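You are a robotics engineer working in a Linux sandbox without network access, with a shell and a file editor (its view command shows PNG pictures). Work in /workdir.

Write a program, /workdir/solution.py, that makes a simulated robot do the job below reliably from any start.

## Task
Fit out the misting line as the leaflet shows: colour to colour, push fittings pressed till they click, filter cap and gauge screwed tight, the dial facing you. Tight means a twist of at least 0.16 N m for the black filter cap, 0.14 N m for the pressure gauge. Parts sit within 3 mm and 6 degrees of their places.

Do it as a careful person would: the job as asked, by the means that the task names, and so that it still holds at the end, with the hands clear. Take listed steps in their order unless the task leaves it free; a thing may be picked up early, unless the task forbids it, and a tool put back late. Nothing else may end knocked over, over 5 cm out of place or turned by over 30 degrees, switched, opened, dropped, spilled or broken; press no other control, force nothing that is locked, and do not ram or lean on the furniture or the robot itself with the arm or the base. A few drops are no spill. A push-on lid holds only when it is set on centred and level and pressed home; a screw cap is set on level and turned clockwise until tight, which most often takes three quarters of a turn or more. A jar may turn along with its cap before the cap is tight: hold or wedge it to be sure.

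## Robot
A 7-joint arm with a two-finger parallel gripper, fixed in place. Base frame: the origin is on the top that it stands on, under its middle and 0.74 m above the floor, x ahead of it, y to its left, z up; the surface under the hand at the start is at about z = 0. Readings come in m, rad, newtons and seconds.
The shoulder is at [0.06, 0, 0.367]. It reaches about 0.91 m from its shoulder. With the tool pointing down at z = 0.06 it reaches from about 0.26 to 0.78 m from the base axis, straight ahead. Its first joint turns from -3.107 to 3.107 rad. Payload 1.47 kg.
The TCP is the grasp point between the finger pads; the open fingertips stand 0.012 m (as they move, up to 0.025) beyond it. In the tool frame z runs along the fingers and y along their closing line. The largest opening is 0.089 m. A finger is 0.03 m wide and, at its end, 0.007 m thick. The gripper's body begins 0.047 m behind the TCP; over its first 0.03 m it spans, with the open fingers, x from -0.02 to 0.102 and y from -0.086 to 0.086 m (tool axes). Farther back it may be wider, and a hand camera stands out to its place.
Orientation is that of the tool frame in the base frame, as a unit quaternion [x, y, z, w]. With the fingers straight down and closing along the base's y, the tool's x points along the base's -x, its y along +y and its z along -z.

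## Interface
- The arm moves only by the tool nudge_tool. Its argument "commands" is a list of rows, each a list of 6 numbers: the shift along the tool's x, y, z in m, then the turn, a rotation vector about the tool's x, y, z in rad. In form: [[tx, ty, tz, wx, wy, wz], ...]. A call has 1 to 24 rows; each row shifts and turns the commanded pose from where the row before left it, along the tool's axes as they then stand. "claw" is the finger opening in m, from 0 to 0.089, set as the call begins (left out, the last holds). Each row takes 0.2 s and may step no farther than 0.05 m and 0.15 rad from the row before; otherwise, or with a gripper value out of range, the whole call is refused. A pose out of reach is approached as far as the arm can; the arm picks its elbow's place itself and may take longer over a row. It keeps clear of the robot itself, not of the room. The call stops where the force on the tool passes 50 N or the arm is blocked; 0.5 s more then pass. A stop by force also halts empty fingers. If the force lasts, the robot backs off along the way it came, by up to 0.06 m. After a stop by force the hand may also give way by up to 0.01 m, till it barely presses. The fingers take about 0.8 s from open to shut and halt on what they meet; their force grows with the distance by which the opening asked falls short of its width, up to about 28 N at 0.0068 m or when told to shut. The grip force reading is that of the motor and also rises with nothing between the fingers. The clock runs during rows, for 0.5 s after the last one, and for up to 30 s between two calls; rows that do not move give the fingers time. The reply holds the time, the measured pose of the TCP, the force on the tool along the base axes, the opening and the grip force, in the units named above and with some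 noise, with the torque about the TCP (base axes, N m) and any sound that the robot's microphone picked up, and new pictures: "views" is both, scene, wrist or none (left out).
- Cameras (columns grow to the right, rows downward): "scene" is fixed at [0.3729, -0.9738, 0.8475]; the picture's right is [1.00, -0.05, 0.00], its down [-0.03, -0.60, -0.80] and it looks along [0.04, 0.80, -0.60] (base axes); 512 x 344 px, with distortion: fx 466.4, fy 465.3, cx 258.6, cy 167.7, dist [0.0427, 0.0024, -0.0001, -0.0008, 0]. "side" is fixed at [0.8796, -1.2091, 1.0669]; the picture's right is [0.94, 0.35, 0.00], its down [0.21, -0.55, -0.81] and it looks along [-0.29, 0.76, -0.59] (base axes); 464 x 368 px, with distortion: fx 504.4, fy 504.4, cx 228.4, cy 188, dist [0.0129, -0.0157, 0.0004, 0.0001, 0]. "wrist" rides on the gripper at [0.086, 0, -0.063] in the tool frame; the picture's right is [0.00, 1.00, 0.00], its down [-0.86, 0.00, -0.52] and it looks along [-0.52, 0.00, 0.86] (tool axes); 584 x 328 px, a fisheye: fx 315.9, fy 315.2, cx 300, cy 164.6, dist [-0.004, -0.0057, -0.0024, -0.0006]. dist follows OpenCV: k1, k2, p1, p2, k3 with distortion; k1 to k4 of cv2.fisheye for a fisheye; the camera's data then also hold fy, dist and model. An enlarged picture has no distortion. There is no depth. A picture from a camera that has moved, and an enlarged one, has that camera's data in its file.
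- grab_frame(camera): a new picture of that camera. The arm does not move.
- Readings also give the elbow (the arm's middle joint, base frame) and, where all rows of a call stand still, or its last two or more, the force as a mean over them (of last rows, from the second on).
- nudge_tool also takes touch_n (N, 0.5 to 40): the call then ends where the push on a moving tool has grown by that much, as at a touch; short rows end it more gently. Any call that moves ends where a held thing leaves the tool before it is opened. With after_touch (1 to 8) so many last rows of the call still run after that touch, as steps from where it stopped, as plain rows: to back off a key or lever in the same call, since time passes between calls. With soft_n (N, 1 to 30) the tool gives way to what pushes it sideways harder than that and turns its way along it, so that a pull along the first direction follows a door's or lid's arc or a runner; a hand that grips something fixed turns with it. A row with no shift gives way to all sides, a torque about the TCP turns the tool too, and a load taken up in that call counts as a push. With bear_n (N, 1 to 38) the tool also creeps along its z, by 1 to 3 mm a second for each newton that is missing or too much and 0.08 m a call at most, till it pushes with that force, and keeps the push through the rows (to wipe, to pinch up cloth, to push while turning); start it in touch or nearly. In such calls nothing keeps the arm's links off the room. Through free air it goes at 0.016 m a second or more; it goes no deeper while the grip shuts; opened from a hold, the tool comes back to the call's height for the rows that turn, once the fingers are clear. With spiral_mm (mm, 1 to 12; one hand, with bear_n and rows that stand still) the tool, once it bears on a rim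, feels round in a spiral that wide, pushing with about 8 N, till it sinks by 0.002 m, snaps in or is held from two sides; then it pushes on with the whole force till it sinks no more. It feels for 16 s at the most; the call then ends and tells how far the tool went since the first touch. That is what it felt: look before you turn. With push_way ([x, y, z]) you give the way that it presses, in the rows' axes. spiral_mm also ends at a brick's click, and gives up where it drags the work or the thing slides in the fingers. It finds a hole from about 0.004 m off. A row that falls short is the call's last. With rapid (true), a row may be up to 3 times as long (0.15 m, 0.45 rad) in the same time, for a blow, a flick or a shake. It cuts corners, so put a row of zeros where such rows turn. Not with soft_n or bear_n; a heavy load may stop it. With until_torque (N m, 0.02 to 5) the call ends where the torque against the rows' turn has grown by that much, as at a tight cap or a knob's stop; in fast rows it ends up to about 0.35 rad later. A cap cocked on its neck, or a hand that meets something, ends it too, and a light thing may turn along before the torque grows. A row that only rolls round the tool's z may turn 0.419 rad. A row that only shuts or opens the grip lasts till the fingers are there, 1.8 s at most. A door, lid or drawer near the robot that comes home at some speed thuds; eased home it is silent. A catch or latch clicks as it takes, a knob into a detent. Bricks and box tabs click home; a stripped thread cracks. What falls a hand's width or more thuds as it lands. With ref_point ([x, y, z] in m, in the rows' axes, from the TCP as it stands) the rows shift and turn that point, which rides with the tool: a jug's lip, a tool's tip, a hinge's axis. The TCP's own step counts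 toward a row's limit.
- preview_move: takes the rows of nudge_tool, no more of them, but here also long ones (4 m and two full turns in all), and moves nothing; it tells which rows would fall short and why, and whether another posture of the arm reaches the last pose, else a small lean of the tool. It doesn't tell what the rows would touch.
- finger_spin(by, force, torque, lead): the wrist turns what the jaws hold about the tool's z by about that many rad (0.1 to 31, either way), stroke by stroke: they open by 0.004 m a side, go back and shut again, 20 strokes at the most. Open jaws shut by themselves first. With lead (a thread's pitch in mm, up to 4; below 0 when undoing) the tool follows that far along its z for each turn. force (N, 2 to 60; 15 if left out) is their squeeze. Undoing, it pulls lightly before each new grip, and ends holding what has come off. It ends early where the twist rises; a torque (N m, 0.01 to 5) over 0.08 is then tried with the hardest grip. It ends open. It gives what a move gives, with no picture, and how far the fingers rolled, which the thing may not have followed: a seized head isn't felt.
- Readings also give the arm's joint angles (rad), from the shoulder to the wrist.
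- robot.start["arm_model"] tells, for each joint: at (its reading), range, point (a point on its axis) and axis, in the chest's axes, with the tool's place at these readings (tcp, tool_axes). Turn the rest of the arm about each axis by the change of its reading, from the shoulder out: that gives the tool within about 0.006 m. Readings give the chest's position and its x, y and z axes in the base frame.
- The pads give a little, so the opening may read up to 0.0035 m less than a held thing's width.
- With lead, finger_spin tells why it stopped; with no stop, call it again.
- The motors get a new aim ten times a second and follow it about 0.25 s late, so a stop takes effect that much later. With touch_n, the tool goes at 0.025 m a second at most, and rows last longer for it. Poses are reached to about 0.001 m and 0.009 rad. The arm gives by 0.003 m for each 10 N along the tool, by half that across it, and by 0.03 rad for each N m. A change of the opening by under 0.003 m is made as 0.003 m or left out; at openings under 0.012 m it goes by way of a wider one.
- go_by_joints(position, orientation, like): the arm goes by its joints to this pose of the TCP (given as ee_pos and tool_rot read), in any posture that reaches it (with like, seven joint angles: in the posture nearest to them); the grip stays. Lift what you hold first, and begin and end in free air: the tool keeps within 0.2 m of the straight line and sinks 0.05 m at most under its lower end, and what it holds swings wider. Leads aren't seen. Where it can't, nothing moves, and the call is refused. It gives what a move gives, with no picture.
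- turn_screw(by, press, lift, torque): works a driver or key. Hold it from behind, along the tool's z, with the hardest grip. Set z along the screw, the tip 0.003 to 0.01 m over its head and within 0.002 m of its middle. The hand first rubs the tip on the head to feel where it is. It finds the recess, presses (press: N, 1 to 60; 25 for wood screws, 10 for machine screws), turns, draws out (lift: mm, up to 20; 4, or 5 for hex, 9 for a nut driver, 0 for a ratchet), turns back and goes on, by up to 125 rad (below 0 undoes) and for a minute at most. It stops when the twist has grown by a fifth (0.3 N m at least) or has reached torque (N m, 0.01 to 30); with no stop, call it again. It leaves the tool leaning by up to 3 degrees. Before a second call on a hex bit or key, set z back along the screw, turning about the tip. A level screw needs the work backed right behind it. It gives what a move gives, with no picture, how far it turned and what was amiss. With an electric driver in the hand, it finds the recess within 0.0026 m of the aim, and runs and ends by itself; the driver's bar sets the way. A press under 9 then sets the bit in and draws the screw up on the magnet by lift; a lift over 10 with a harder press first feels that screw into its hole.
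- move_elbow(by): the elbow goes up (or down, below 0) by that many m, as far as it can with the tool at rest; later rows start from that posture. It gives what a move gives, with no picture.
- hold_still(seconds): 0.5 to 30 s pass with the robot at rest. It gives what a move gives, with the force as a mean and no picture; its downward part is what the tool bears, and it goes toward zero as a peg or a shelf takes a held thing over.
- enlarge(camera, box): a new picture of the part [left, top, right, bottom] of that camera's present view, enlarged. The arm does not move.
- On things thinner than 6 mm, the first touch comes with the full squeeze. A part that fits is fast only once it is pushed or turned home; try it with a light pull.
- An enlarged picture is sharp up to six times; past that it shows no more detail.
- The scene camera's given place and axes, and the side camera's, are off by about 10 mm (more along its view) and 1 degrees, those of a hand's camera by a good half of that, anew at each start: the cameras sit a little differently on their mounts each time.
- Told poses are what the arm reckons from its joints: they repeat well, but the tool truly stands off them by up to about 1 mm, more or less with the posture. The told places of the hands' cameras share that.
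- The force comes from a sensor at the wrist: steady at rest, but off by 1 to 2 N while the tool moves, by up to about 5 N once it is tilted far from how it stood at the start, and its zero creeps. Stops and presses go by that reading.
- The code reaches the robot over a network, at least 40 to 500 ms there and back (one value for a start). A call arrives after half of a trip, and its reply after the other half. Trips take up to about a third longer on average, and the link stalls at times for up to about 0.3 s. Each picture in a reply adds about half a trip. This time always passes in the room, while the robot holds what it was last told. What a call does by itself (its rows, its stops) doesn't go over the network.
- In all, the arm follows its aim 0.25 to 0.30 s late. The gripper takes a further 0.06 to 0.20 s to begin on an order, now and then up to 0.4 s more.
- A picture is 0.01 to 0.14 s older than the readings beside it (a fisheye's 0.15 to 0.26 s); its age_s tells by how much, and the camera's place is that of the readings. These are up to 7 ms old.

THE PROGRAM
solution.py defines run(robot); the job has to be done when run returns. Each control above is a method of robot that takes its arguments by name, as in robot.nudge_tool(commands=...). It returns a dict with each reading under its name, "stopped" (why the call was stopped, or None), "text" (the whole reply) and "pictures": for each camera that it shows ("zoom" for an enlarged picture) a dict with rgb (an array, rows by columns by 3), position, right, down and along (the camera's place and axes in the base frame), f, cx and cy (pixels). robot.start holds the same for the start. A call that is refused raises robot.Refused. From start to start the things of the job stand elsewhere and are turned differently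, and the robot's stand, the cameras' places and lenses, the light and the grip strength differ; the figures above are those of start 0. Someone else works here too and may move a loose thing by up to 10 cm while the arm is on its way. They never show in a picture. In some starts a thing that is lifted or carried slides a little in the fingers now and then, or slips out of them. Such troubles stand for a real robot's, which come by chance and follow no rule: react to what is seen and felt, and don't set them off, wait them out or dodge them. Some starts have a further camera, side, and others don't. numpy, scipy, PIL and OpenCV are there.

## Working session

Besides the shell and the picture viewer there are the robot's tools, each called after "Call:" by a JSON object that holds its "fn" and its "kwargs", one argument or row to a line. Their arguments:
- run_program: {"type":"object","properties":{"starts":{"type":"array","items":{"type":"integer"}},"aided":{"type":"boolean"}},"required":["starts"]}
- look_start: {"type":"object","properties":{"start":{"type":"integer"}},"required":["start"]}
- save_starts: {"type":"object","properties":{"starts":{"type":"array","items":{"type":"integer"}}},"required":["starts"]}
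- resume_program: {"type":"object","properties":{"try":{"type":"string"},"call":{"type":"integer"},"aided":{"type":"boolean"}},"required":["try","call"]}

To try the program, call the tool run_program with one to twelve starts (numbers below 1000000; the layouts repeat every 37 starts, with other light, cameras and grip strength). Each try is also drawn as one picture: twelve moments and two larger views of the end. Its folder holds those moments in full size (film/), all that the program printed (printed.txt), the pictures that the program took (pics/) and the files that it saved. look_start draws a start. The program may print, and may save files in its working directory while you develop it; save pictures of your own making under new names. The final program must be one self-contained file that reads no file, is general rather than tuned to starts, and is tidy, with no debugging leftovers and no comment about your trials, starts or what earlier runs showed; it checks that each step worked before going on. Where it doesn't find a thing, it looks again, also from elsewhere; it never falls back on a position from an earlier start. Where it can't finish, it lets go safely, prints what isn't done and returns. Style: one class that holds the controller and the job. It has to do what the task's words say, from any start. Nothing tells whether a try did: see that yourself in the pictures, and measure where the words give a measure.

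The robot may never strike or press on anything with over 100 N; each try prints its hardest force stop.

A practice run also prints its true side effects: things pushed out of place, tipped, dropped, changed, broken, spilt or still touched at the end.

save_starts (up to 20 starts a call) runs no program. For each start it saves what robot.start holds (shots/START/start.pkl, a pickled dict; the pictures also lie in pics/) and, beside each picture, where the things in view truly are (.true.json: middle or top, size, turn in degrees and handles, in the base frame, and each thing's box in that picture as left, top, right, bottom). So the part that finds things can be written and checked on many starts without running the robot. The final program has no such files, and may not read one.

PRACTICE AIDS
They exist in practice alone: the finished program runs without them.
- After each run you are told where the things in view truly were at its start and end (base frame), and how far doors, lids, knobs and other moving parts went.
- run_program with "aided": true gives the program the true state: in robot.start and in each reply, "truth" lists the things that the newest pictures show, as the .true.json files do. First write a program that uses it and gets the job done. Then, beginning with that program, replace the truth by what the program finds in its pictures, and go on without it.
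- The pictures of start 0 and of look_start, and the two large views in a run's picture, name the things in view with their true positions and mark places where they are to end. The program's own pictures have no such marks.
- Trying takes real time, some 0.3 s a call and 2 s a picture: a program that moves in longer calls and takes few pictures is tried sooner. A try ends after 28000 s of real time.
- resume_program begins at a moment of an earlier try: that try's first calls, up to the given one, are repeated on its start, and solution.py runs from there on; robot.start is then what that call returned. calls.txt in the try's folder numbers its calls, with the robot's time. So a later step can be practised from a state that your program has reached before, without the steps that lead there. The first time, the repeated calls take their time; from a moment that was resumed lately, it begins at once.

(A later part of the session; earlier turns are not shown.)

```bash
cd /workdir && ls && cat build.sh && wc -l src/*.py core.py && cat devrun.py && cat src/a_head.py
```

```text
__pycache__
build.sh
bun.py
cal0.pkl
cal1.pkl
cal2.pkl
ck.py
core.py
dev.py
devrun.py
dv.py
e1.py
e2.py
e3.py
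e4.py
ed.py
ex.py
hi.py
k0.py
lv.py
mont.py
pics
runs
sc0.pkl
shots
sm.py
solution.py
src
src_025
src_026
src_031
start0
t1.py
t10.py
t11.py
t12.py
t13.py
t14.py
t15.py
t16.py
t17.py
t18.py
t19.py
t2.py
t20.py
t21.py
t22.py
t23.py
t24.py
t25.py
t26.py
t27.py
t28.py
t29.py
t3.py
t30.py
t31.py
t32.py
t4.py
t5.py
t6.py
t7.py
t8.py
t9.py
tq.py
tr.py
v
viz.py
#!/bin/bash
cd /workdir; python3 - <<'P'
import glob
open('core.py','w').write(''.join(open(f).read() for f in sorted(glob.glob('src/[a-z]_*.py'))).rstrip()+'\n')
P
   111 src/a_head.py
   147 src/b_solids.py
   174 src/c_models.py
   360 src/d_vision.py
   162 src/e_robot.py
   152 src/f_grasps.py
   964 src/g_fitter.py
  2070 core.py
  4140 total
"""dev wrapper: logging, checkpoints"""
import sys,time,pickle,os,traceback,glob,json
sys.path.insert(0,'/workdir')
import core as C, numpy as np, cv2
from viz import draw
np.set_printoptions(precision=4,suppress=True,linewidth=200)
NAMES={'filter screen':'screen','black filter cap':'cap','pressure gauge':'gauge','red tap knob':'knob','white bung':'bung'}
for c in C.COLOURS: NAMES.update({c+' riser':c+' riser',c+' check valve':c+' valve',c+' mist nozzle':c+' nozzle'})
LOG=open('log.txt','w',buffering=1)
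T0=time.time()
def log(*a): print(*a,file=LOG)
SKIP=('stopped','text','clock','ee_pos','tool_rot','wrist_force','ft_torque','opening','gripper_force','joint angles','elbow',"joints allow a turn about the tool's z of",'chest position','chest axes','truth','pictures','arm_model','mean force')
class Proxy:
    def __init__(s,robot,n=0): s.r=robot; s.start=robot.start; s.Refused=robot.Refused; s.n=n; s.truth={}; s.real=0; s.last=robot.start
    def __getattr__(s,k):
        f=getattr(s.r,k)
        def call(**a):
            t=time.time()
            try: r=f(**a)
            except s.Refused as e: log('   REFUSED',k,e,np.array(a.get('like',0)).round(2)); raise
            s.real+=time.time()-t; s.n+=1
            for x in r.get('truth',[]) or []: s.truth[NAMES.get(x['name'],x['name'])]=x
            if k in('enlarge','grab_frame'): log('  #%d %s %s'%(s.n,k,a.get('box','')))
            else:
                s.last=r
                o={q:v for q,v in a.items() if q not in('commands','position','orientation','like')}
                if 'like' in a: o['q']=r['joint angles']; o['dq']=float(abs(np.array(a['like'])-r['joint angles']).max().round(2))
                if 'commands' in a: o['sum']=(np.sum(a['commands'],0)*1000).round(1).tolist()
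                if 'commands' in a and (abs(o['sum'][5])>100 or any(q.startswith('out of') for q in r)): o['j']=np.round(r['joint angles'],2).tolist(); o['allow']=r.get("joints allow a turn about the tool's z of")
                if k=='nudge_tool' and len(a['commands'])==3 and r['opening']<0.001: o['z']=(C.Rotation.from_quat(r['tool_rot']).as_matrix()[:2,2]*1000).round().astype(int).tolist()
                log('  #%d t%.0f %s'%(s.n,r['clock'],k[:5]),o,(np.array(r['ee_pos'])*1000).round(1),'F',r.get('mean force',r['wrist_force']),r['ft_torque'],'op',r['opening'],r['stopped'] or '',{q:v for q,v in r.items() if q not in SKIP and not q.startswith('stop')} or '')
            return r
        return call
_best=C.best_fit
CUR=[None]; COUNT=[0]
def best_fit(shape,guesses,view,screens,*a,**k):
    f=_best(shape,guesses,view,screens,*a,**k); me=CUR[0]
    name=next((n for n,s in C.SHAPES.items() if s is shape),None) or '?'
    log('    fit',name,'m%.2f s%.2f'%(f.merit,f.support),(f.frame[:3,3]*1000).round(1),f.frame[:3,2].round(3))
    if f.merit>0.4 or len(guesses)<15:
        COUNT[0]+=1
        cv2.imwrite('fit_%04d_%03d_%s.jpg'%(me.robot.n,COUNT[0],name.replace(' ','_')),draw(view,C.placed(shape,f.frame),screens))
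    return f
C.best_fit=best_fit
def traced(cls,names):
    for n in names:
        if not hasattr(cls,n): continue
        def mk(n,f):
            def g(s,*a,**k):
                t=time.time(); r0=s.robot.real
                log('>',n,*[x for x in a if isinstance(x,(str,float,int))])
                try: return f(s,*a,**k)
                except RuntimeError as e: log('!',n,e); raise
                finally:
                    d=time.time()-t
                    if d>3: log('<',n,'%.1fs (robot %.1fs)'%(d,s.robot.real-r0))
            return g
        setattr(cls,n,mk(n,getattr(cls,n)))
def save(f,tag):
    d={k:v for k,v in vars(f).items() if k not in('robot',)}
    pickle.dump((f.robot.n,d),open('ck_%s.pkl'%tag.replace(' ','_'),'wb')); log('CHECKPOINT',tag,f.robot.n)
DEFAULTS=dict(mishaps=0,tried_grasps=[],wound=False,dial_allowance=0.0,stroke=0,allowed=(6.3,-6.3))
def make(robot,ck=None):
    if ck is None: f=C.Fitter(Proxy(robot))
    else:
        n,d=pickle.load(open(ck,'rb')); f=C.Fitter.__new__(C.Fitter); vars(f).update(DEFAULTS); vars(f).update(d); f.note_line(f.line); f.robot=Proxy(robot,n)
        if 'ee_pos' in robot.start: f.read(robot.start)
    CUR[0]=f; return f
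def errors(f):
    out=[]
    for n,fr in f.places.items():
        if n in f.robot.truth:
            c=C.carry(fr,[0,0,C.length_of(n)/2]); out.append('%s %s'%(n,((c-f.robot.truth[n]['centre'])*1000).round(0).astype(int)))
    return '; '.join(out)
def full(robot,ck=None,first=None,last=None):
    traced(C.Fitter,'survey calibrate search scan identify look_at travel route examine fetch pick put_down present inspect sight_base layovers set_in push press hover grip regrip face_dial screw_in fasten withdraw sight_dial loosen sweep found_on_base'.split())
    f=make(robot,ck); fit=C.Fitter.persist; push=C.Fitter.push
    def push2(s,*a):
        r=push(s,*a)
        if s.held: log('= in %.1f'%(1000*(C.PARTS[s.held.name].travel-s.proud(s.held.name))),s.held.name,a[0])
        return r
    C.Fitter.push=push2
    def fit2(s,stage,name,n):
        if stage.__name__=='set_aside':
            if name=='cap': save(s,'aside')
            log('> fit aside',name); return fit(s,stage,name,n)
        log('> fit',name)
        if name=='screen': log('line',s.line[:3,3],np.degrees(C.bearing(s.line[:3,0])),'missing',[n for n in C.PARTS if n not in s.places],errors(s))
        if not ck or name!=first: save(s,name)
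        ok=fit(s,stage,name,n); log('RESULT',name,ok); return ok and name!=last
    C.Fitter.persist=fit2
    try:
        if ck:
            left=list(C.PARTS); left=left[left.index(first):]
            while left and f.persist(f.advance,left[0],12): left.pop(0)
            f.withdraw()
            print('LEFT',left[:1])
        else: f.work()
    except Exception: log(traceback.format_exc()); print(traceback.format_exc()[-400:]); save(f,'crash')
    print('real %.0f robot %.0f calls %d'%(time.time()-T0,f.robot.real,f.robot.n))
"""Fit out the misting line in the order of the leaflet.

Every thing is modelled as a few turned or box-shaped solids. The models serve to
measure poses in enlarged wrist pictures and to keep the arm clear of the bench.
Poses are 4 x 4 matrices in the base frame, lengths are metres unless marked mm.
"""
import itertools
from contextlib import suppress
from functools import lru_cache
from types import SimpleNamespace

import cv2
import numpy as np
from scipy.spatial import ConvexHull
from scipy.spatial.transform import Rotation

MM = 0.001
EAST, NORTH, UP = np.eye(3)


# ---------------------------------------------------------------- poses

def unit(v):
    return v / np.maximum(np.linalg.norm(v, axis=-1, keepdims=True), 1e-12)


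def pose(rot=np.eye(3), pos=(0, 0, 0)):
    out = np.eye(4)
    out[:3, :3], out[:3, 3] = rot, pos
    return out


def shift(*pos):
    return pose(pos=np.ravel(pos))


def turn(rotvec):
    return pose(Rotation.from_rotvec(rotvec).as_matrix())


def screw(step):
    """The pose of three shifts and a rotation vector."""
    return shift(step[:3]) @ turn(step[3:])


def inverse(frame):
    return pose(frame[:3, :3].T, -frame[:3, 3] @ frame[:3, :3])


def carry(frame, points):
    return np.asarray(points) @ frame[:3, :3].T + frame[:3, 3]


def carry_each(frames, points):
    return points @ frames[:, :3, :3].transpose(0, 2, 1) + frames[:, None, :3, 3]


def level_pose(x, y, angle):
    return shift(x, y, 0) @ turn(angle * UP)


def about(point, rotvec):
    """The motion that turns space about a point."""
    return shift(point) @ turn(rotvec) @ shift(-np.asarray(point))


def twist(frame):
    """The inverse of screw."""
    return np.r_[frame[:3, 3], Rotation.from_matrix(frame[:3, :3]).as_rotvec()]


def differ(first, second, length, angle):
    """Whether two poses lie more than a length or an angle apart."""
    step = twist(inverse(first) @ second)
    return np.linalg.norm(step[:3]) > length or np.linalg.norm(step[3:]) > angle


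def aimed(z, x_hint, pos=(0, 0, 0)):
    """A pose with the given z axis and its x axis as near to x_hint as can be."""
    z = unit(np.asarray(z, float))
    x = x_hint - z * (z @ x_hint)
    x = unit(x if np.linalg.norm(x) > 1e-6 else np.cross(z, np.roll(x_hint, 1)))
    return pose(np.c_[x, np.cross(z, x), z], pos)


def heading(angle):
    return np.array([np.cos(angle), np.sin(angle), 0])


def bearing(v):
    return np.arctan2(v[1], v[0])


def angle_between(a, b):
    return np.arccos(np.clip(a @ b, -1, 1))


def wrap(angle):
    return (angle + np.pi) % (2 * np.pi) - np.pi


def ramp(value, low, high):
    return np.clip((value - low) / (high - low), 0, 1)


def spaced(low, high, step):
    """The middles of equal pieces of an interval, none longer than step."""
    count = max(1, int(np.ceil(abs(high - low) / step)))
    return low + (high - low) * (np.arange(count) + 0.5) / count
```

```bash
cd /workdir && cat src/b_solids.py src/c_models.py
```

```text
# ---------------------------------------------------------------- solids

CELL = 0.2 * MM


def lathe(profile, frame=np.eye(4), step=2.0):
    """A turned solid. Rows: height and radius in mm, paint of the band that follows."""
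    section = np.array([row[:2] for row in profile], float) * MM
    low, high, radius = section[:, 0].min(), section[:, 0].max(), section[:, 1].max()
    corner = np.array([low, -radius]) - 6 * MM
    size = np.ceil((np.array([high, radius]) + 6 * MM - corner) / CELL).astype(int)
    inside = np.zeros(size, np.uint8)
    for side in (1, -1):
        polygon = ((section * [1, side] - corner) / CELL)[:, ::-1]
        cv2.fillPoly(inside, [np.round(polygon * 16).astype(np.int32)], 1, shift=4)
    field = cv2.distanceTransform(1 - inside, cv2.DIST_L2, 5) - cv2.distanceTransform(inside, cv2.DIST_L2, 5)

    def circle(height, r, pitch):
        angles = spaced(0, 2 * np.pi, min(0.5, pitch * MM / max(r, 1e-4)))
        out = np.c_[np.cos(angles), np.sin(angles), 0 * angles]
        return out * r + height * UP, out

    edges, skin = [], []
    for i, (height, r) in enumerate(section):
        if r > 0:
            points, out = circle(height, r, step)
            edges.append(np.c_[points, np.cross(UP, out)])
        if i + 1 < len(section):
            run = section[i + 1] - section[i]
            along = unit(run)
            for t in spaced(0, 1, 1.3 * step * MM / np.linalg.norm(run)):
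                points, out = circle(*(section[i] + t * run), 1.3 * step)
                paint = np.full(len(points), PAINTS.index(profile[i][2]))
                skin.append(np.c_[points, out * along[0] - UP * along[1], paint])
    return bounded(SimpleNamespace(frame=frame, section=section, corner=corner, field=field * CELL, step=step * MM,
                                   middle=(low + high) / 2 * UP, half=np.array([radius, radius, (high - low) / 2]),
                                   edges=np.vstack(edges), skin=np.vstack(skin)))


def block(low, high, paint="any", frame=np.eye(4), step=10.0):
    """A box between two corners given in mm."""
    low, high = np.minimum(low, high) * MM, np.maximum(low, high) * MM
    edges, skin = [], []
    for axis in range(3):
        others = [(axis + 1) % 3, (axis + 2) % 3]
        for a, b in itertools.product(*[(low[k], high[k]) for k in others]):
            edges += [np.r_[np.roll([t, a, b], axis), np.eye(3)[axis]] for t in spaced(low[axis], high[axis], step * MM)]
        grid = list(itertools.product(*[spaced(low[k], high[k], step * MM) for k in others]))
        for level, sign in ((low[axis], -1), (high[axis], 1)):
            skin += [np.r_[np.roll([level, a, b], axis), sign * np.eye(3)[axis], PAINTS.index(paint)] for a, b in grid]
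    return bounded(SimpleNamespace(frame=frame, section=None, middle=(low + high) / 2, half=(high - low) / 2,
                                   edges=np.array(edges), skin=np.array(skin)))


def placed(shape, frame):
    """A shape, which is a list of solids, moved to a pose."""
    return [bounded(SimpleNamespace(**{**vars(solid), "frame": frame @ solid.frame})) for solid in shape]


def bounded(solid):
    """The solid with the corners of its bounding box in the frame that it is placed in."""
    middle, extent = carry(solid.frame, solid.middle), abs(solid.frame[:3, :3]) @ solid.half
    solid.bounds = np.array([middle - extent, middle + extent])
    return solid


def distance(shape, points, reach=0.1):
    """Signed distance of points from a shape, exact enough up to reach."""
    flat = points.reshape(-1, 3)
    nearest, columns = np.full(len(flat), reach), flat.T.copy()
    bounds = np.reshape([solid.bounds for solid in shape], (-1, 2, 3)) + [[-reach], [reach]]
    for index in np.flatnonzero(((bounds[:, 0] < columns.max(1)) & (bounds[:, 1] > columns.min(1))).all(1)):
        solid, (low, high) = shape[index], bounds[index]
        near = np.flatnonzero((columns[2] < high[2]) & (columns[0] > low[0]) & (columns[0] < high[0])
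                              & (columns[1] > low[1]) & (columns[1] < high[1]) & (columns[2] > low[2]))
        if not len(near):
            continue
        local = (flat[near] - solid.frame[:3, 3]) @ solid.frame[:3, :3]
        over = abs(local - solid.middle) - solid.half
        if solid.section is None:
            gap = np.linalg.norm(np.maximum(over, 0), axis=1) + np.minimum(over.max(1), 0)
        else:
            radial = np.hypot(local[:, 0], local[:, 1])
            cell = np.round((np.c_[local[:, 2], radial] - solid.corner) / CELL).astype(int)
            cell = np.clip(cell, 0, np.array(solid.field.shape) - 1)
            hull = np.hypot(np.maximum(radial - solid.half[0], 0), np.maximum(over[:, 2], 0))
            gap = solid.field[cell[:, 0], cell[:, 1]]
            gap = np.where(hull > 0, np.maximum(gap, hull), gap)
        nearest[near] = np.minimum(nearest[near], gap)
    return nearest.reshape(points.shape[:-1])


# A line of sight is probed finely where it leaves a thing, and again where it passes the hand.
SIGHT_STEPS = np.cumsum(np.minimum(0.7 * 1.15 ** np.arange(36), 9)) * MM
HAND_STEPS = np.arange(50, 135, 7) * MM


def in_sight(points, eye, screens):
    """Which points can be seen from eye past the screening solids."""
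    if not len(points):
        return np.zeros(0, bool)
    rays = eye - points
    length = np.linalg.norm(rays, axis=1)[:, None]
    steps = np.minimum(SIGHT_STEPS, length - 0.03) / length
    if length.min() > SIGHT_STEPS[-1]:
        steps = np.c_[steps, 1 - HAND_STEPS / length]
    return distance(screens, points[:, None] + rays[:, None] * steps[..., None], MM).min(1) > -0.35 * MM


def outline(shape, eye, screens=()):
    """Points and tangents of the shape's edges and limbs that can be seen from eye."""
    rows = []
    for solid in shape:
        found = [solid.edges]
        if solid.section is not None:
            local = carry(inverse(solid.frame), eye)
            for (z0, r0), (z1, r1) in zip(solid.section, solid.section[1:]):
                if z1 - z0 < 1.5 * MM:
                    continue
                cosine = (r0 + (r1 - r0) / (z1 - z0) * (local[2] - z0)) / max(np.hypot(*local[:2]), 1e-9)
                for side in (1, -1) if abs(cosine) < 1 else ():
                    out = heading(bearing(local) + side * np.arccos(cosine))
                    first, last = out * r0 + z0 * UP, out * r1 + z1 * UP
                    t = spaced(0, 1, 0.7 * solid.step / (z1 - z0))[:, None]
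                    found.append(np.c_[first + t * (last - first), np.tile(unit(last - first), (len(t), 1))])
        found = np.vstack(found)
        rows.append(np.c_[carry(solid.frame, found[:, :3]), found[:, 3:] @ solid.frame[:3, :3].T])
    rows = np.vstack(rows)
    rows = rows[in_sight(rows[:, :3], eye, list(shape) + list(screens))]
    return rows[:, :3], rows[:, 3:]


def surface(shape, eye, screens=(), most=400):
    """Points, paints and apparent areas of the shape's faces that can be seen from eye."""
    rows = np.vstack([np.c_[carry(s.frame, s.skin[:, :3]), s.skin[:, 3:6] @ s.frame[:3, :3].T, s.skin[:, 6]]
                      for s in shape])
    facing = (unit(eye - rows[:, :3]) * rows[:, 3:6]).sum(1)
    keep = np.flatnonzero((facing > 0.15) & (rows[:, 6] != PAINTS.index("any")))
    keep = keep[np.unique(np.linspace(0, len(keep) - 1, most).astype(int))] if len(keep) else keep
    keep = keep[in_sight(rows[keep, :3], eye, list(shape) + list(screens))]
    return rows[keep, :3], rows[keep, 6].astype(int), facing[keep]


def hull_points(shape):
    return np.vstack([carry(s.frame, np.vstack([s.skin[:, :3], s.edges[:, :3]])) for s in shape])


# ---------------------------------------------------------------- the things

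PAINTS = ("any", "blue", "yellow", "green", "red", "orange", "brass", "black", "grey", "white")
COLOURS, RISER_LENGTHS = ("blue", "yellow", "green"), (74, 94, 114)
ALONG_X = turn(np.pi / 2 * NORTH)


def riser(c, length):
    top = length - 11
    return [lathe([(0, 0, c), (0, 5, c), (1, 6, c), (13, 6, c), (13, 9, c), (18, 9, c), (19, 8, c), (19, 7, c),
                   (top - 5, 7, c), (top - 4, 8.5, c), (top - 1, 8.5, c), (top, 7.5, c), (top, 5, c),
                   (length - 1, 5, c), (length, 4, c), (length, 0, c)])]


def valve(c):
    k = "black"
    return [lathe([(10, 0, k), (10, 5.3, k), (1.2, 5.3, k), (0, 6.5, k), (0, 10.5, k), (11.5, 10.5, c), (11.5, 11, c),
                   (13.5, 13, c), (26, 13, c), (28, 11, c), (28, 4, k), (36, 4, k), (37, 3, k), (37, 0, k)])]


def nozzle(c):
    w = "white"
    return [lathe([(10, 0, "any"), (10, 4.3, "any"), (1.2, 4.3, c), (0, 5.5, c), (0, 9, c), (16, 9, c), (21, 3, c),
                   (21, 1.5, "any"), (26, 1.5, w), (26, 2, w), (29, 7.5, w), (31, 7.5, w), (31, 0, w)], step=1.5)]


def port(paint, top):
    return [lathe([(top - 15, 0, "any"), (top - 15, 11.5, paint), (top, 11.5, paint), (top, 7.5, paint),
                   (top - 1.2, 6.3, "any"), (top - 13, 6.3, "any"), (top - 13, 0, "any")], step=1.5)]


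SHAPES = {
    "screen": [lathe([(0, 0, "orange"), (0, 14, "orange"), (1, 15, "orange"), (9, 15, "orange"), (9, 14.2, "grey"),
                      (57, 14.2, "orange"), (57, 15, "orange"), (65, 15, "orange"), (66, 14, "orange"),
                      (66, 0, "orange")], step=2.5)],
    "cap": [lathe([(27, 0, "black"), (27, 24, "black"), (0, 24, "black"), (0, 28, "black"), (27.7, 28, "black"),
                   (31, 28, "black"), (32, 27, "black"), (32, 0, "black")], step=3)],
    "gauge": [lathe([(0, 0, "brass"), (0, 5, "brass"), (1, 6, "brass"), (12, 6, "brass"), (12, 8.8, "brass"),
                     (20, 8.8, "brass"), (20, 5, "brass"), (27, 5, "brass"), (27, 0, "brass")], step=1.5),
              lathe([(-9, 0, "white"), (-9, 19.7, "black"), (-7, 22, "black"), (7, 22, "black"), (9, 20, "black"),
                     (9, 0, "black")], shift(0, 0, 48 * MM) @ ALONG_X, 2.5)],
    "knob": [lathe([(12, 0, "any"), (12, 4.8, "any"), (1.2, 4.8, "red"), (0, 6, "red"), (0, 11, "red"),
                    (13.5, 11, "red"), (13.5, 18.2, "red"), (23, 18.2, "red"), (25, 16, "red"), (25, 0, "red")])],
    "bung": [lathe([(0, 0, "white"), (0, 5, "white"), (1, 6, "white"), (12, 6, "white"), (12, 10, "white"),
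                    (13, 11, "white"), (25, 11, "white"), (26, 10, "white"), (26, 0, "white")], step=1.5)],
}
for colour, length in zip(COLOURS, RISER_LENGTHS):
    SHAPES.update({colour + " riser": riser(colour, length), colour + " valve": valve(colour),
                   colour + " nozzle": nozzle(colour)})

# The line's frame: origin on the bench under the blue port, x towards the bung, y towards the leaflet.
BOWL_X, TAP_X, GAUGE_X, BUNG_X, PORT_PITCH, PORT_TOP = -195, -130, -65, 160, 55, 66
PORTS = {"bowl": BOWL_X, "tap": TAP_X, "brass port": GAUGE_X, "blue port": 0, "yellow port": PORT_PITCH,
         "green port": 2 * PORT_PITCH, "grey port": BUNG_X}
SHAPES.update({paint + " port": port(paint, PORT_TOP) for paint in COLOURS + ("brass", "grey")})
SHAPES["tap"] = [lathe([(17, 0, "any"), (17, 15, "brass"), (57, 15, "brass"), (58, 14, "brass"), (58, 4.5, "brass"),
                        (68, 4.5, "brass"), (69, 3.5, "brass"), (69, 0, "brass")], step=1.5)]
SHAPES["bowl"] = [lathe([(12, 0, "any"), (12, 28, "grey"), (63, 28, "grey"), (63, 23.5, "grey"), (75, 23.5, "grey"),
                         (75, 17.5, "grey"), (73, 15.5, "any"), (22, 15.5, "any"), (22, 0, "any")])]


def rod(x0, x1, radius, paint):
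    return lathe([(x0, 0, paint), (x0, radius, paint), (x1, radius, paint), (x1, 0, paint)],
                 shift(0, 0, 32 * MM) @ ALONG_X, 5)


PIPE = [rod(-172, 176, 13.5, "grey"), rod(176, 190, 16, "black"), rod(-257, -222, 9, "brass")]
CLAMPS = [solid for x in (-97, 27.5, 135) for solid in (rod(x - 5, x + 5, 16, "black"),
                                                      block((x - 5, -19, 12), (x + 5, 19, 34), "black"))]
BOARD = [block((-250, -42, 0), (195, 42, 12), step=20)]

# The leaflet's frame: origin at the middle of its foot, y towards its back.
SHEET = turn(-0.47 * EAST)
LEAFLET = [block((-212, -2, 0), (212, 40, 299), frame=SHEET, step=20), block((-212, 40, 0), (212, 195, 70), step=50)]
HOLDER, HOLDER_FLOOR = [block((-70, -28, 0), (150, 28, 22))], 9 * MM
# Kept clear, in the line's frame: the bung's stand past the bowl and the wall behind the leaflet.
SURROUNDS = [block((-357, -57, 0), (-303, -3, 21)), block((-1500, 470, 0), (1500, 600, 1500), step=500)]


def part(x, seat, rest, rim, base, paint, bands, lead=0, snaps=True):
    """A part's place on the line, in mm: its foot when home, when set in by hand and when it meets its base.

    bands are where it is pinched (low, high, radius, cost); lead is the pitch of its thread, if it has one.
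    """
    return SimpleNamespace(seat=shift(x * MM, 0, seat * MM), rest=(rest - seat) * MM, travel=(rim - seat) * MM,
                           base=base, paint=paint, bands=bands, lead=lead * MM, snaps=snaps and not lead)


PARTS = {
    "screen": part(BOWL_X, 22, 22, 75, "bowl", "orange", [(57, 65, 15, 0)], snaps=False),
    "cap": part(BOWL_X, 63, 72, 88, "bowl", "black", [(8, 31, 28.5, 0)], 3),
    "gauge": part(GAUGE_X, 54, 58, PORT_TOP, "brass port", "black", [(48, 48, 22, 0), (12, 20, 8.8, 1)], 1.33),
    "knob": part(TAP_X, 58, 59, 69, "tap", "red", [(13.5, 23, 18.5, 0)]),
    "bung": part(BUNG_X, 54, 55, PORT_TOP, "grey port", "white", [(13, 25, 11.3, 0)]),
}
LINES = [(c, i * PORT_PITCH, n, PORT_TOP - 13 + n) for i, (c, n) in enumerate(zip(COLOURS, RISER_LENGTHS))]
PARTS.update({c + " riser": part(x, top - n, top - n + 1, PORT_TOP, c + " port", c, [(n - 40, n - 17, 7, 0)])
              for c, x, n, top in LINES})
PARTS.update({c + " valve": part(x, top - 11, top - 10, top, c + " riser", c, [(13.5, 26, 13, 0)])
              for c, x, n, top in LINES})
PARTS.update({c + " nozzle": part(x, top + 17, top + 19, top + 26, c + " valve", c, [(0, 16, 9, 0)])
              for c, x, n, top in LINES})


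def middle_of(name):
    return SHAPES[name][-1].bounds.mean(0)


def length_of(name):
    return SHAPES[name][-1].bounds[1, 2]


def centre_of(name, frame):
    return carry(frame, length_of(name) / 2 * UP)


def top_of(name, frame):
    return carry(frame, length_of(name) * UP)


def lowest(name, frame):
    return carry(frame, hull_points(SHAPES[name]))[:, 2].min()


def rest_slopes(name):
    """The angles of a turned part's axis over the floor when it lies on a flank."""
    section = SHAPES[name][0].section
    corners = section[ConvexHull(section).vertices]
    slopes = {0.0}
    for first, last in zip(corners, np.roll(corners, -1, 0)):
        run = (last - first) * np.sign(last - first)[0]
        feet = sorted(([first, last] - np.array([length_of(name) / 2, 0])) @ unit(run))
        if run[0] > 5 * MM and min(first[1], last[1]) > 0 and feet[0] < 3 * MM and feet[1] > -3 * MM:
            slopes.add(round(bearing(run), 1) and bearing(run))
    return slopes


@lru_cache(None)
def rest_poses(name):
    """The ways in which a part can rest on the bench, with its middle over the origin."""
    slopes = [0] if name == "gauge" else rest_slopes(name)
    turns = [aimed(heading(angle) + np.tan(slope) * UP, UP)
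             for slope in slopes for angle in spaced(0, 2 * np.pi, 0.011 / length_of(name))]
    if name == "gauge":
        turns += [rot @ turn(np.pi * UP) for rot in turns]
    else:
        turns += [np.eye(4)] + ([] if name == "screen" else [turn(np.pi * EAST)])
    frames = [rot @ shift(-middle_of(name)) for rot in turns]
    frames = [shift(0, 0, -lowest(name, frame)) @ frame for frame in frames]
    return frames + ([shift(0, 0, HOLDER_FLOOR)] if "riser" in name else [])


def in_holder(name, frame):
    return "riser" in name and frame[2, 2] > 0.9 and frame[2, 3] > HOLDER_FLOOR / 2


TILTS = np.array(list(itertools.product(np.linspace(-0.42, 0.42, 13), np.linspace(-0.42, 0.42, 13), [0])))


def settled(name, frame, steps):
    """The pose that a part takes when it is let down, from a rest pose, onto the bench and low boxes on it."""
    def lifts(frames):
        points = carry_each(frames, hull_points(SHAPES[name])[::3])
        ground = [step.bounds[1, 2] * (distance([step], points * [1, 1, 0] + MM * UP, MM) < 0) for step in steps]
        return (np.max(ground, axis=0) - points[..., 2]).max(1)

    if in_holder(name, frame) or lifts(frame[None])[0] < MM:
        return frame
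    frames = np.array([about(centre_of(name, frame), tilt) @ frame for tilt in TILTS])
    heights = lifts(frames)
    best = np.argmin(heights + 2 * MM * np.linalg.norm(TILTS, axis=1))
    return shift(0, 0, heights[best]) @ frames[best]
```

```bash
cd /workdir && cat src/d_vision.py
```

```text
# ---------------------------------------------------------------- pictures

WOOD = np.array([1.0, 0.82, 0.65])


def told_frame(picture):
    rot = Rotation.from_matrix(np.c_[picture["right"], picture["down"], picture["along"]]).as_matrix()
    return pose(rot, picture["position"])


def make_view(picture, correction=np.eye(4), balance=1):
    """A picture with its corrected camera pose; balance is the gain that makes the bench look like WOOD."""
    told = told_frame(picture)
    return SimpleNamespace(told=told, frame=told @ correction, rgb=np.asarray(picture["rgb"], np.float32),
                           focal=np.array([picture["f"], picture.get("fy", picture["f"])]),
                           centre=np.array([picture["cx"], picture["cy"]]), balance=balance, cache={},
                           fisheye=picture["dist"] if picture.get("model") == "fisheye" else None)


def project(view, points):
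    local = (points - view.frame[:3, 3]) @ view.frame[:3, :3]
    if view.fisheye is None:
        flat = local[..., :2] / np.maximum(local[..., 2:], 1e-3)
    else:
        angle = np.arctan2(np.hypot(local[..., :1], local[..., 1:2]), local[..., 2:])
        flat = unit(local[..., :2]) * angle * np.polyval([*view.fisheye[::-1], 1], angle ** 2)
    return flat * view.focal + view.centre


def on_level(view, pixels, height):
    """Where the rays through pixels meet a level plane."""
    flat = (np.asarray(pixels, float) - view.centre) / view.focal
    if view.fisheye is not None:
        angle = bent = np.linalg.norm(flat, axis=-1, keepdims=True)
        for _ in range(5):
            angle = bent / np.polyval([*view.fisheye[::-1], 1], angle ** 2)
        flat = unit(flat) * np.tan(angle)
    rays = np.concatenate([flat, np.ones_like(flat[..., :1])], -1) @ view.frame[:3, :3].T
    return view.frame[:3, 3] + rays * (height - view.frame[2, 3]) / np.minimum(rays[..., 2:], -1e-3)


def framed(view, pixels, border=3):
    return ((pixels >= border) & (pixels < np.array(view.rgb.shape[1::-1]) - border)).all(-1)


def pixels_per_metre(view, point):
    return view.focal[0] / np.linalg.norm(point - view.frame[:3, 3])


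def sample(image, pixels):
    pixels = pixels.astype(np.float32)
    return cv2.remap(image, pixels[..., 0], pixels[..., 1], cv2.INTER_LINEAR, borderMode=cv2.BORDER_REPLICATE)


def blurred(view, sigma):
    sigma = 2 ** (round(2 * np.log2(max(sigma, 1))) / 2)
    if sigma not in view.cache:
        view.cache[sigma] = cv2.GaussianBlur(view.rgb, (0, 0), sigma)
    return view.cache[sigma]


def white_balance(images):
    """Gains from the bench, the commonest warm colour in the pictures."""
    rgb = np.vstack([image[::4, ::4].reshape(-1, 3) for image in images])
    warm = rgb[(rgb[:, 0] > 60) & (rgb[:, 0] < 235) & (rgb[:, 0] > 1.2 * rgb[:, 2])]
    if len(warm) < 0.1 * len(rgb):
        warm = rgb[rgb[:, 0] > 30]
    gain = WOOD / np.median(warm / warm[:, :1], axis=0)
    return (gain / gain.mean()).astype(np.float32)


def paint_maps(view):
    """For each of PAINTS, how well each pixel agrees with it, from 0 to 1."""
    if "paints" not in view.cache:
        raw = blurred(view, 1)
        kept = ramp(raw.max(2, keepdims=True), 255, 240)
        hue, sat, value = cv2.split(cv2.cvtColor(raw * (1 + kept * (view.balance - 1)), cv2.COLOR_RGB2HSV))
        sat = sat * value / (value + 6)
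        bench = value[(abs(hue - 30) < 15) & (sat > 0.15) & (sat < 0.55)]
        light = value / (np.median(bench) if bench.size > 0.03 * value.size else 140)

        def hues(low, high, soft):
            return ramp(abs((hue - (low + high) / 2 + 180) % 360 - 180), (high - low) / 2 + soft, (high - low) / 2)

        warm = hues(10, 50, 25)
        plain = warm * ramp(sat, 0.26, 0.13) + (1 - warm) * ramp(sat, 0.42, 0.28)
        maps = dict(
            any=np.ones_like(hue),
            blue=hues(200, 232, 12) * ramp(sat, 0.25, 0.42),
            yellow=hues(42, 66, 6) * np.maximum(ramp(sat, 0.35, 0.52), ramp(hue, 45, 52) * ramp(sat, 0.22, 0.35)),
            green=hues(105, 155, 20) * ramp(sat, 0.15, 0.3),
            red=hues(-15, 7, 6) * ramp(sat, 0.25, 0.42),
            orange=hues(14, 25, 5) * ramp(sat, 0.42, 0.58),
            brass=hues(33, 58, 6) * ramp(sat, 0.45, 0.62),
            black=np.maximum(plain * np.interp(light, (0.6, 0.9, 1.3, 1.7), (1, 0.55, 0.45, 0)), ramp(light, 0.25, 0.15)),
            grey=np.maximum(plain, 0.6 * ramp(sat, 0.35, 0.25)) * ramp(light, 0.15, 0.3),
            white=plain * ramp(light, 0.5, 0.9))
        view.cache["paints"] = np.stack([maps[paint] for paint in PAINTS]).astype(np.float32)
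    return view.cache["paints"]


def edge_normals(view, points, tangents):
    pixels = project(view, points)
    along = unit(project(view, points + 1e-5 * tangents) - pixels)
    return pixels, along[:, ::-1] * [1, -1]


def match_edges(view, points, tangents, reach):
    """For model edge points, the nearby picture edge: its pixel, the edge normal and a weight."""
    pixels, normals = edge_normals(view, points, tangents)
    pitch = max(0.5, reach * pixels_per_metre(view, points.mean(0)) / 10)
    offsets = np.arange(-17, 18) * pitch
    line = pixels[:, None] + normals[:, None] * offsets[:, None]
    image, sideways = blurred(view, 0.8 * pitch), 2 * max(pitch, 1) * (normals[:, ::-1] * [1, -1])[:, None]
    profile = sum(sample(image, line + k * sideways) for k in (-1, 0, 1)) / 3
    slope = np.linalg.norm(profile[:, 2:] - profile[:, :-2], axis=2) / min(pitch, 1)
    peak = (slope[:, 1:-1] > slope[:, :-2]) & (slope[:, 1:-1] >= slope[:, 2:])
    strength = slope[:, 1:-1] ** 2 / (slope[:, 1:-1] ** 2 + 12 ** 2)
    merit = peak * strength * slope[:, 1:-1] ** 0.3 * np.exp(-0.5 * (offsets[2:-2] / (7 * pitch)) ** 2)
    rows, best = np.arange(len(points)), merit.argmax(1)
    before, at, after = (slope[rows, best + k] for k in range(3))
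    offset = offsets[best + 2] + pitch * np.clip(0.5 * (before - after) / np.minimum(before - 2 * at + after, -1e-6), -1, 1)
    weight = (peak * strength)[rows, best] * framed(view, pixels)
    return pixels + normals * offset[:, None], normals, weight


def misses(view, points, matches):
    """How far model points lie off their matched edges, in metres at the thing."""
    pixels, normals, _ = matches
    return ((project(view, points) - pixels) * normals).sum(1) / pixels_per_metre(view, points.mean(0))


def robust_solve(residuals, weights, spread, offset, scale):
    """Parameters that minimise robust residuals under a Gaussian prior centred on -offset."""
    x, free = np.zeros(len(spread)), np.flatnonzero(spread)
    base = residuals(x)
    jacobian = np.stack([(residuals(1e-6 * np.eye(len(x))[k]) - base) / 1e-6 for k in free], 1)
    prior = 1 / np.asarray(spread)[free] ** 2
    for _ in range(6):
        w = weights / (1 + ((base + jacobian @ x[free]) / scale) ** 2) ** 2 / (0.5 * MM) ** 2
        x[free] = -np.linalg.solve(jacobian.T @ (jacobian * w[:, None]) + np.diag(prior),
                                   jacobian.T @ (w * base) + prior * offset[free])
    return x


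def refine(shape, frame, sights, spread, axes=None, reaches=(2.2, 1.6, 1.2, 0.9, 0.6, 0.4, 0.3)):
    """Fit a shape's pose to the edges in sights, which are pairs of a view and what screens it.

    spread is the expected error of the first guess: three shifts and three turns in the pose axes.
    Returns the pose and the share of the outline that the pictures support.
    """
    axes = shift(frame[:3, 3]) if axes is None else axes
    to_axes, total, support = inverse(axes), np.zeros(6), 0.0
    for reach in np.array(reaches) * MM:
        solids, terms = placed(shape, frame), []
        for view, screens in sights:
            points, tangents = outline(solids, view.frame[:3, 3], screens)
            keep = framed(view, project(view, points))
            if keep.sum() >= 8:
                terms.append((view, points[keep], match_edges(view, points[keep], tangents[keep], reach)))
        if not terms:
            return frame, 0.0

        def residuals(x):
            motion = axes @ screw(x) @ to_axes
            return np.concatenate([misses(view, carry(motion, points), found) for view, points, found in terms])

        weights = np.concatenate([found[2] for _, _, found in terms])
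        step = robust_solve(residuals, weights, np.array(spread, float), total, reach)
        frame, total = axes @ screw(step) @ to_axes @ frame, total + step
        support = np.mean(np.minimum(2 * weights, 1) * (abs(residuals(step)) < max(0.35 * MM, reach / 2)))
    return frame, support


def edge_maps(view, sigma):
    """For each of eight directions, how clearly each pixel lies on an edge that faces that way, from 0 to 1."""
    sigma = 2 ** (round(2 * np.log2(max(sigma, 1))) / 2)
    if ("edges", sigma) not in view.cache:
        dx, dy = (cv2.Sobel(blurred(view, sigma), -1, 1 - k, k, scale=0.3 * sigma) for k in (0, 1))
        even, odd = (dx * dx - dy * dy).sum(2), (2 * dx * dy).sum(2)
        maps = np.array([np.maximum(even * np.cos(a) + odd * np.sin(a), 0) for a in np.arange(8) * np.pi / 4], np.float32)
        view.cache["edges", sigma] = maps / (np.hypot(even, odd) + 25 ** 2)
    return view.cache["edges", sigma]


def probes_of(solids, view, screens):
    """What a picture should show of solids: pixels, map numbers and signed weights, for paints and for edges.

    share is the part of their outline that the screens leave in sight.
    """
    eye = view.frame[:3, 3]
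    points, paints, areas = surface(solids, eye, screens, 260)
    rim, tangents = outline(solids, eye)
    seen = np.flatnonzero(in_sight(rim, eye, screens))
    if min(len(points), len(seen)) < 8:
        return None
    weights, share = areas / np.sqrt(np.bincount(paints, areas)[paints]), len(seen) / len(rim)
    rim, tangents = rim[seen[::1 + len(seen) // 120]], tangents[seen[::1 + len(seen) // 120]]
    across = 1.6 * MM * unit(np.cross(tangents, rim - eye))
    halo = np.vstack([rim + across, rim - across])
    depth = np.linspace(-1, 1, 41)[:, None] * 2 * max(np.linalg.norm(s.half) for s in solids)
    halo = halo[distance(solids, halo[:, None] + unit(halo - eye)[:, None] * depth, 2 * MM).min(1) > 0.8 * MM]
    inner, outer = project(view, points), project(view, halo)
    beside = paints[np.linalg.norm(outer[:, None] - inner, axis=2).argmin(1)] if len(halo) else paints[:0]
    pixels, normals = edge_normals(view, rim, tangents)
    return SimpleNamespace(
        share=share,
        paints=(np.vstack([inner, outer]), np.r_[paints, beside],
                np.r_[weights / weights.sum(), np.full(len(halo), -0.6 / max(len(halo), 1))]),
        edges=(pixels, np.round(bearing(normals.T) * 8 / np.pi).astype(int) % 8, np.full(len(rim), 1 / len(rim))))


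def probe_scores(view, maps, probes, slides=np.zeros((1, 2))):
    """How well the maps agree with the probes when these are slid by each of slides."""
    pixels, numbers, weights = probes
    at = np.round(pixels + slides[:, None]).astype(int)
    seen = framed(view, at, 0)
    at = at * seen[..., None]
    return (maps[numbers, at[..., 1], at[..., 0]] * seen) @ weights


def slide_search(shape, frame, view, screens, radius):
    """Slide a guessed pose across the picture, by up to radius, to where paints and edges agree best."""
    probes = probes_of(placed(shape, frame), view, screens)
    if probes is None:
        return -1.0, np.zeros(2)
    scale, best, coarse = pixels_per_metre(view, frame[:3, 3]), np.zeros(2), max(radius / 14, MM)
    for span, pitch in ((radius, coarse), (coarse, 0.3 * MM)):
        steps = np.arange(-(span // pitch), span // pitch + 1) * pitch * scale
        slides = best + np.stack(np.meshgrid(steps, steps), -1).reshape(-1, 2)
        scores = (0.4 * probe_scores(view, paint_maps(view), probes.paints, slides)
                  + 0.6 * probe_scores(view, edge_maps(view, max(pitch, 0.8 * MM) / 2 * scale), probes.edges, slides))
        best = slides[np.argmax(scores - 1e-5 * np.linalg.norm(slides - best, axis=1))]
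    return scores.max() * probes.share ** 0.2, best


def best_fit(shape, guesses, view, screens, radius, spread, axes=None, amend=lambda frame: frame):
    """The best of guessed poses once slid across the picture, amended and refined, with its merit from 0 to 1.

    Without axes the shape rests on something and slides level; with them it slides across the line of sight.
    Poses that amend turns into None are left out, and those that hide much of the shape rank lower.
    """
    middle, tries = shape[-1].bounds.mean(0), []
    for guess in guesses:
        score, slide = slide_search(shape, guess, view, screens, radius)
        point = carry(guess, middle)
        if axes is None:
            move = on_level(view, project(view, point) + slide, point[2]) - point
        else:
            move = view.frame[:3, :2] @ (slide / view.focal) * ((point - view.frame[:3, 3]) @ view.frame[:3, 2])
        tries.append((score, shift(move) @ guess))
    amended = ((score, amend(guess)) for score, guess in sorted(tries, key=lambda entry: -entry[0]) if score > 0.1)
    tries = list(itertools.islice((entry for entry in amended if entry[1] is not None), 5))
    best = SimpleNamespace(merit=0.0, rank=0.0, support=0.0, frame=guesses[0])
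    for guess in [guess for score, guess in tries if score > tries[0][0] - 0.15]:
        pivot = pose(np.eye(3) if axes is None else axes[:3, :3], carry(guess, middle))
        frame, support = refine(shape, guess, [(view, screens)], spread, pivot)
        probes = probes_of(placed(shape, frame), view, screens)
        if probes:
            merit = np.sqrt(support * (0.2 + 0.8 * max(0, probe_scores(view, paint_maps(view), probes.paints)[0])))
            if merit * probes.share ** 0.2 > best.rank:
                best = SimpleNamespace(merit=merit, rank=merit * probes.share ** 0.2, support=support, frame=frame)
    return best


def dial_marks(view, frame):
    """The share of fine dark marks on the side of the gauge that is turned to the camera; its back has none."""
    side, grid = np.sign(carry(inverse(frame), view.frame[:3, 3])[0]), spaced(-14, 14, 0.3)
    points = np.stack(np.meshgrid(9 * side, grid, grid), -1)[:, 0]
    face = sample(blurred(view, 1), project(view, carry(frame, points * MM + middle_of("gauge")))).sum(2)
    dark = face < 0.65 * cv2.morphologyEx(face, cv2.MORPH_CLOSE, np.ones((11, 11))) - 10
    return dark[np.hypot(points[..., 1], points[..., 2]) < 16].mean()


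def covered(view, solids):
    """The mask of the pixels that the solids cover."""
    mask = np.zeros(view.rgb.shape[:2], np.uint8)
    for solid in solids:
        points = carry(solid.frame, solid.edges[:, :3])
        points = points[(points - view.frame[:3, 3]) @ view.frame[:3, 2] > 0.01]
        if len(points) > 2:
            cv2.fillConvexPoly(mask, cv2.convexHull(project(view, points).round().astype(np.int32)), 1)
    return cv2.dilate(mask, np.ones((3, 3), np.uint8)) > 0


def spots(view, paint, size, ignored):
    """Pixels at the middle of patches of a paint, about size across, outside the ignored pixels; best first."""
    shown = paint_maps(view)[PAINTS.index(paint)] * ~ignored
    sigma = 0.3 * size * view.focal[0] / view.frame[2, 3]
    blob = cv2.GaussianBlur(shown, (0, 0), sigma) - cv2.GaussianBlur(shown, (0, 0), 2.5 * sigma)
    window = np.ones((int(3 * sigma) | 1,) * 2, np.uint8)
    rows, columns = np.nonzero((blob == cv2.dilate(blob, window)) & (blob > 0.1))
    pixels = np.c_[columns, rows][np.argsort(-blob[rows, columns])]
    return pixels[np.linalg.norm(on_level(view, pixels, 0)[:, :2], axis=1) < 1]


def agreement(views, frames, points, paints, weights):
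    """For each of frames, how well weighted points in that frame show their paints in the views."""
    world = carry_each(frames, points)
    shown, seen = 0, 0
    for view in views:
        at = project(view, world).round().astype(int)
        inside = framed(view, at, 0)
        at = at * inside[..., None]
        inside &= ~view.hidden[at[..., 1], at[..., 0]]
        shown, seen = shown + paint_maps(view)[paints, at[..., 1], at[..., 0]] * inside, seen + inside
    return (shown / np.maximum(seen, 1)) @ weights


def find_line(views):
    """The line's rough pose, from a blue and a green spot with the rest of the line about them, or None."""
    frames = []
    for view in views:
        blue, green = (on_level(view, spots(view, c, 0.02, view.hidden)[:12], PORT_TOP * MM) for c in ("blue", "green"))
        frames += [level_pose(*b[:2], bearing(g - b) + swing) for b in blue for g in green
                   if abs(np.linalg.norm(g - b) - 2 * PORT_PITCH * MM) < 0.012 for swing in (-0.03, 0, 0.03)]
    if not frames:
        return None
    marks = [(x + dx, dy, z, paint) for x, z, paint in (
        (0, PORT_TOP, "blue"), (PORT_PITCH, PORT_TOP, "yellow"), (2 * PORT_PITCH, PORT_TOP, "green"),
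        (BUNG_X, PORT_TOP, "grey"), (GAUGE_X, PORT_TOP, "brass"), (TAP_X, 58, "brass"), (BOWL_X + 15, 70, "grey"),
        (-32, 45, "grey"), (82, 45, "grey")) for dx, dy in ((8, 0), (-8, 0), (0, 8), (0, -8))]
    points, paints = np.array([m[:3] for m in marks]) * MM, np.array([PAINTS.index(m[3]) for m in marks])
    scores = np.max([agreement([view], np.array(frames), points, paints, np.full(len(marks), 1 / len(marks)))
                     for view in views], axis=0)
    return frames[scores.argmax()] if scores.max() > 0.45 else None


def find_leaflet(views, line):
    """The pose of the leaflet behind the line, from its white margin."""
    across, up = spaced(-0.2, 0.2, 0.02), spaced(0.01, 0.14, 0.02)
    points = np.vstack([[(x, 0, inset) for x in across] + [(s * (0.21 - inset), 0, z) for z in up for s in (1, -1)]
                        for inset in (0.006, -0.006)])
    weights = np.repeat([1, -1], len(points) // 2) / len(points) * 2
    points, best = carry(SHEET, points), line @ shift(0, 0.25, 0)
    for pitch, count in ((0.008, 22), (0.002, 5)):
        steps = np.arange(-count, count + 1) * pitch
        frames = np.array([best @ level_pose(x, y, 5 * angle) for x in steps for y in steps
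                           for angle in steps[count - 4:count + 5]])
        scores = agreement(views, frames, points, PAINTS.index("white"), weights)
        best = frames[scores.argmax()]
    return best


def camera_correction(sightings, line):
    """The camera's true pose in its told frame, and the line's pose, from pixels of known points of the line."""
    def residuals(x):
        errors = []
        for view, point, pixel in sightings:
            view.frame, point = view.told @ screw(x[:6]), carry(line @ screw(x[6:]), point)
            errors.append((project(view, point) - pixel) / pixels_per_metre(view, point))
        return np.concatenate(errors)

    x, spread = np.zeros(12), np.array([6 * MM] * 3 + [0.02] * 3 + [0.02, 0.02, MM, 0, 0, 0.1])
    for scale in (8 * MM, 2 * MM, 0.6 * MM):
        x = x + robust_solve(lambda step: residuals(x + step), np.ones(2 * len(sightings)), spread, x, scale)
    return screw(x[:6]), line @ screw(x[6:])
```

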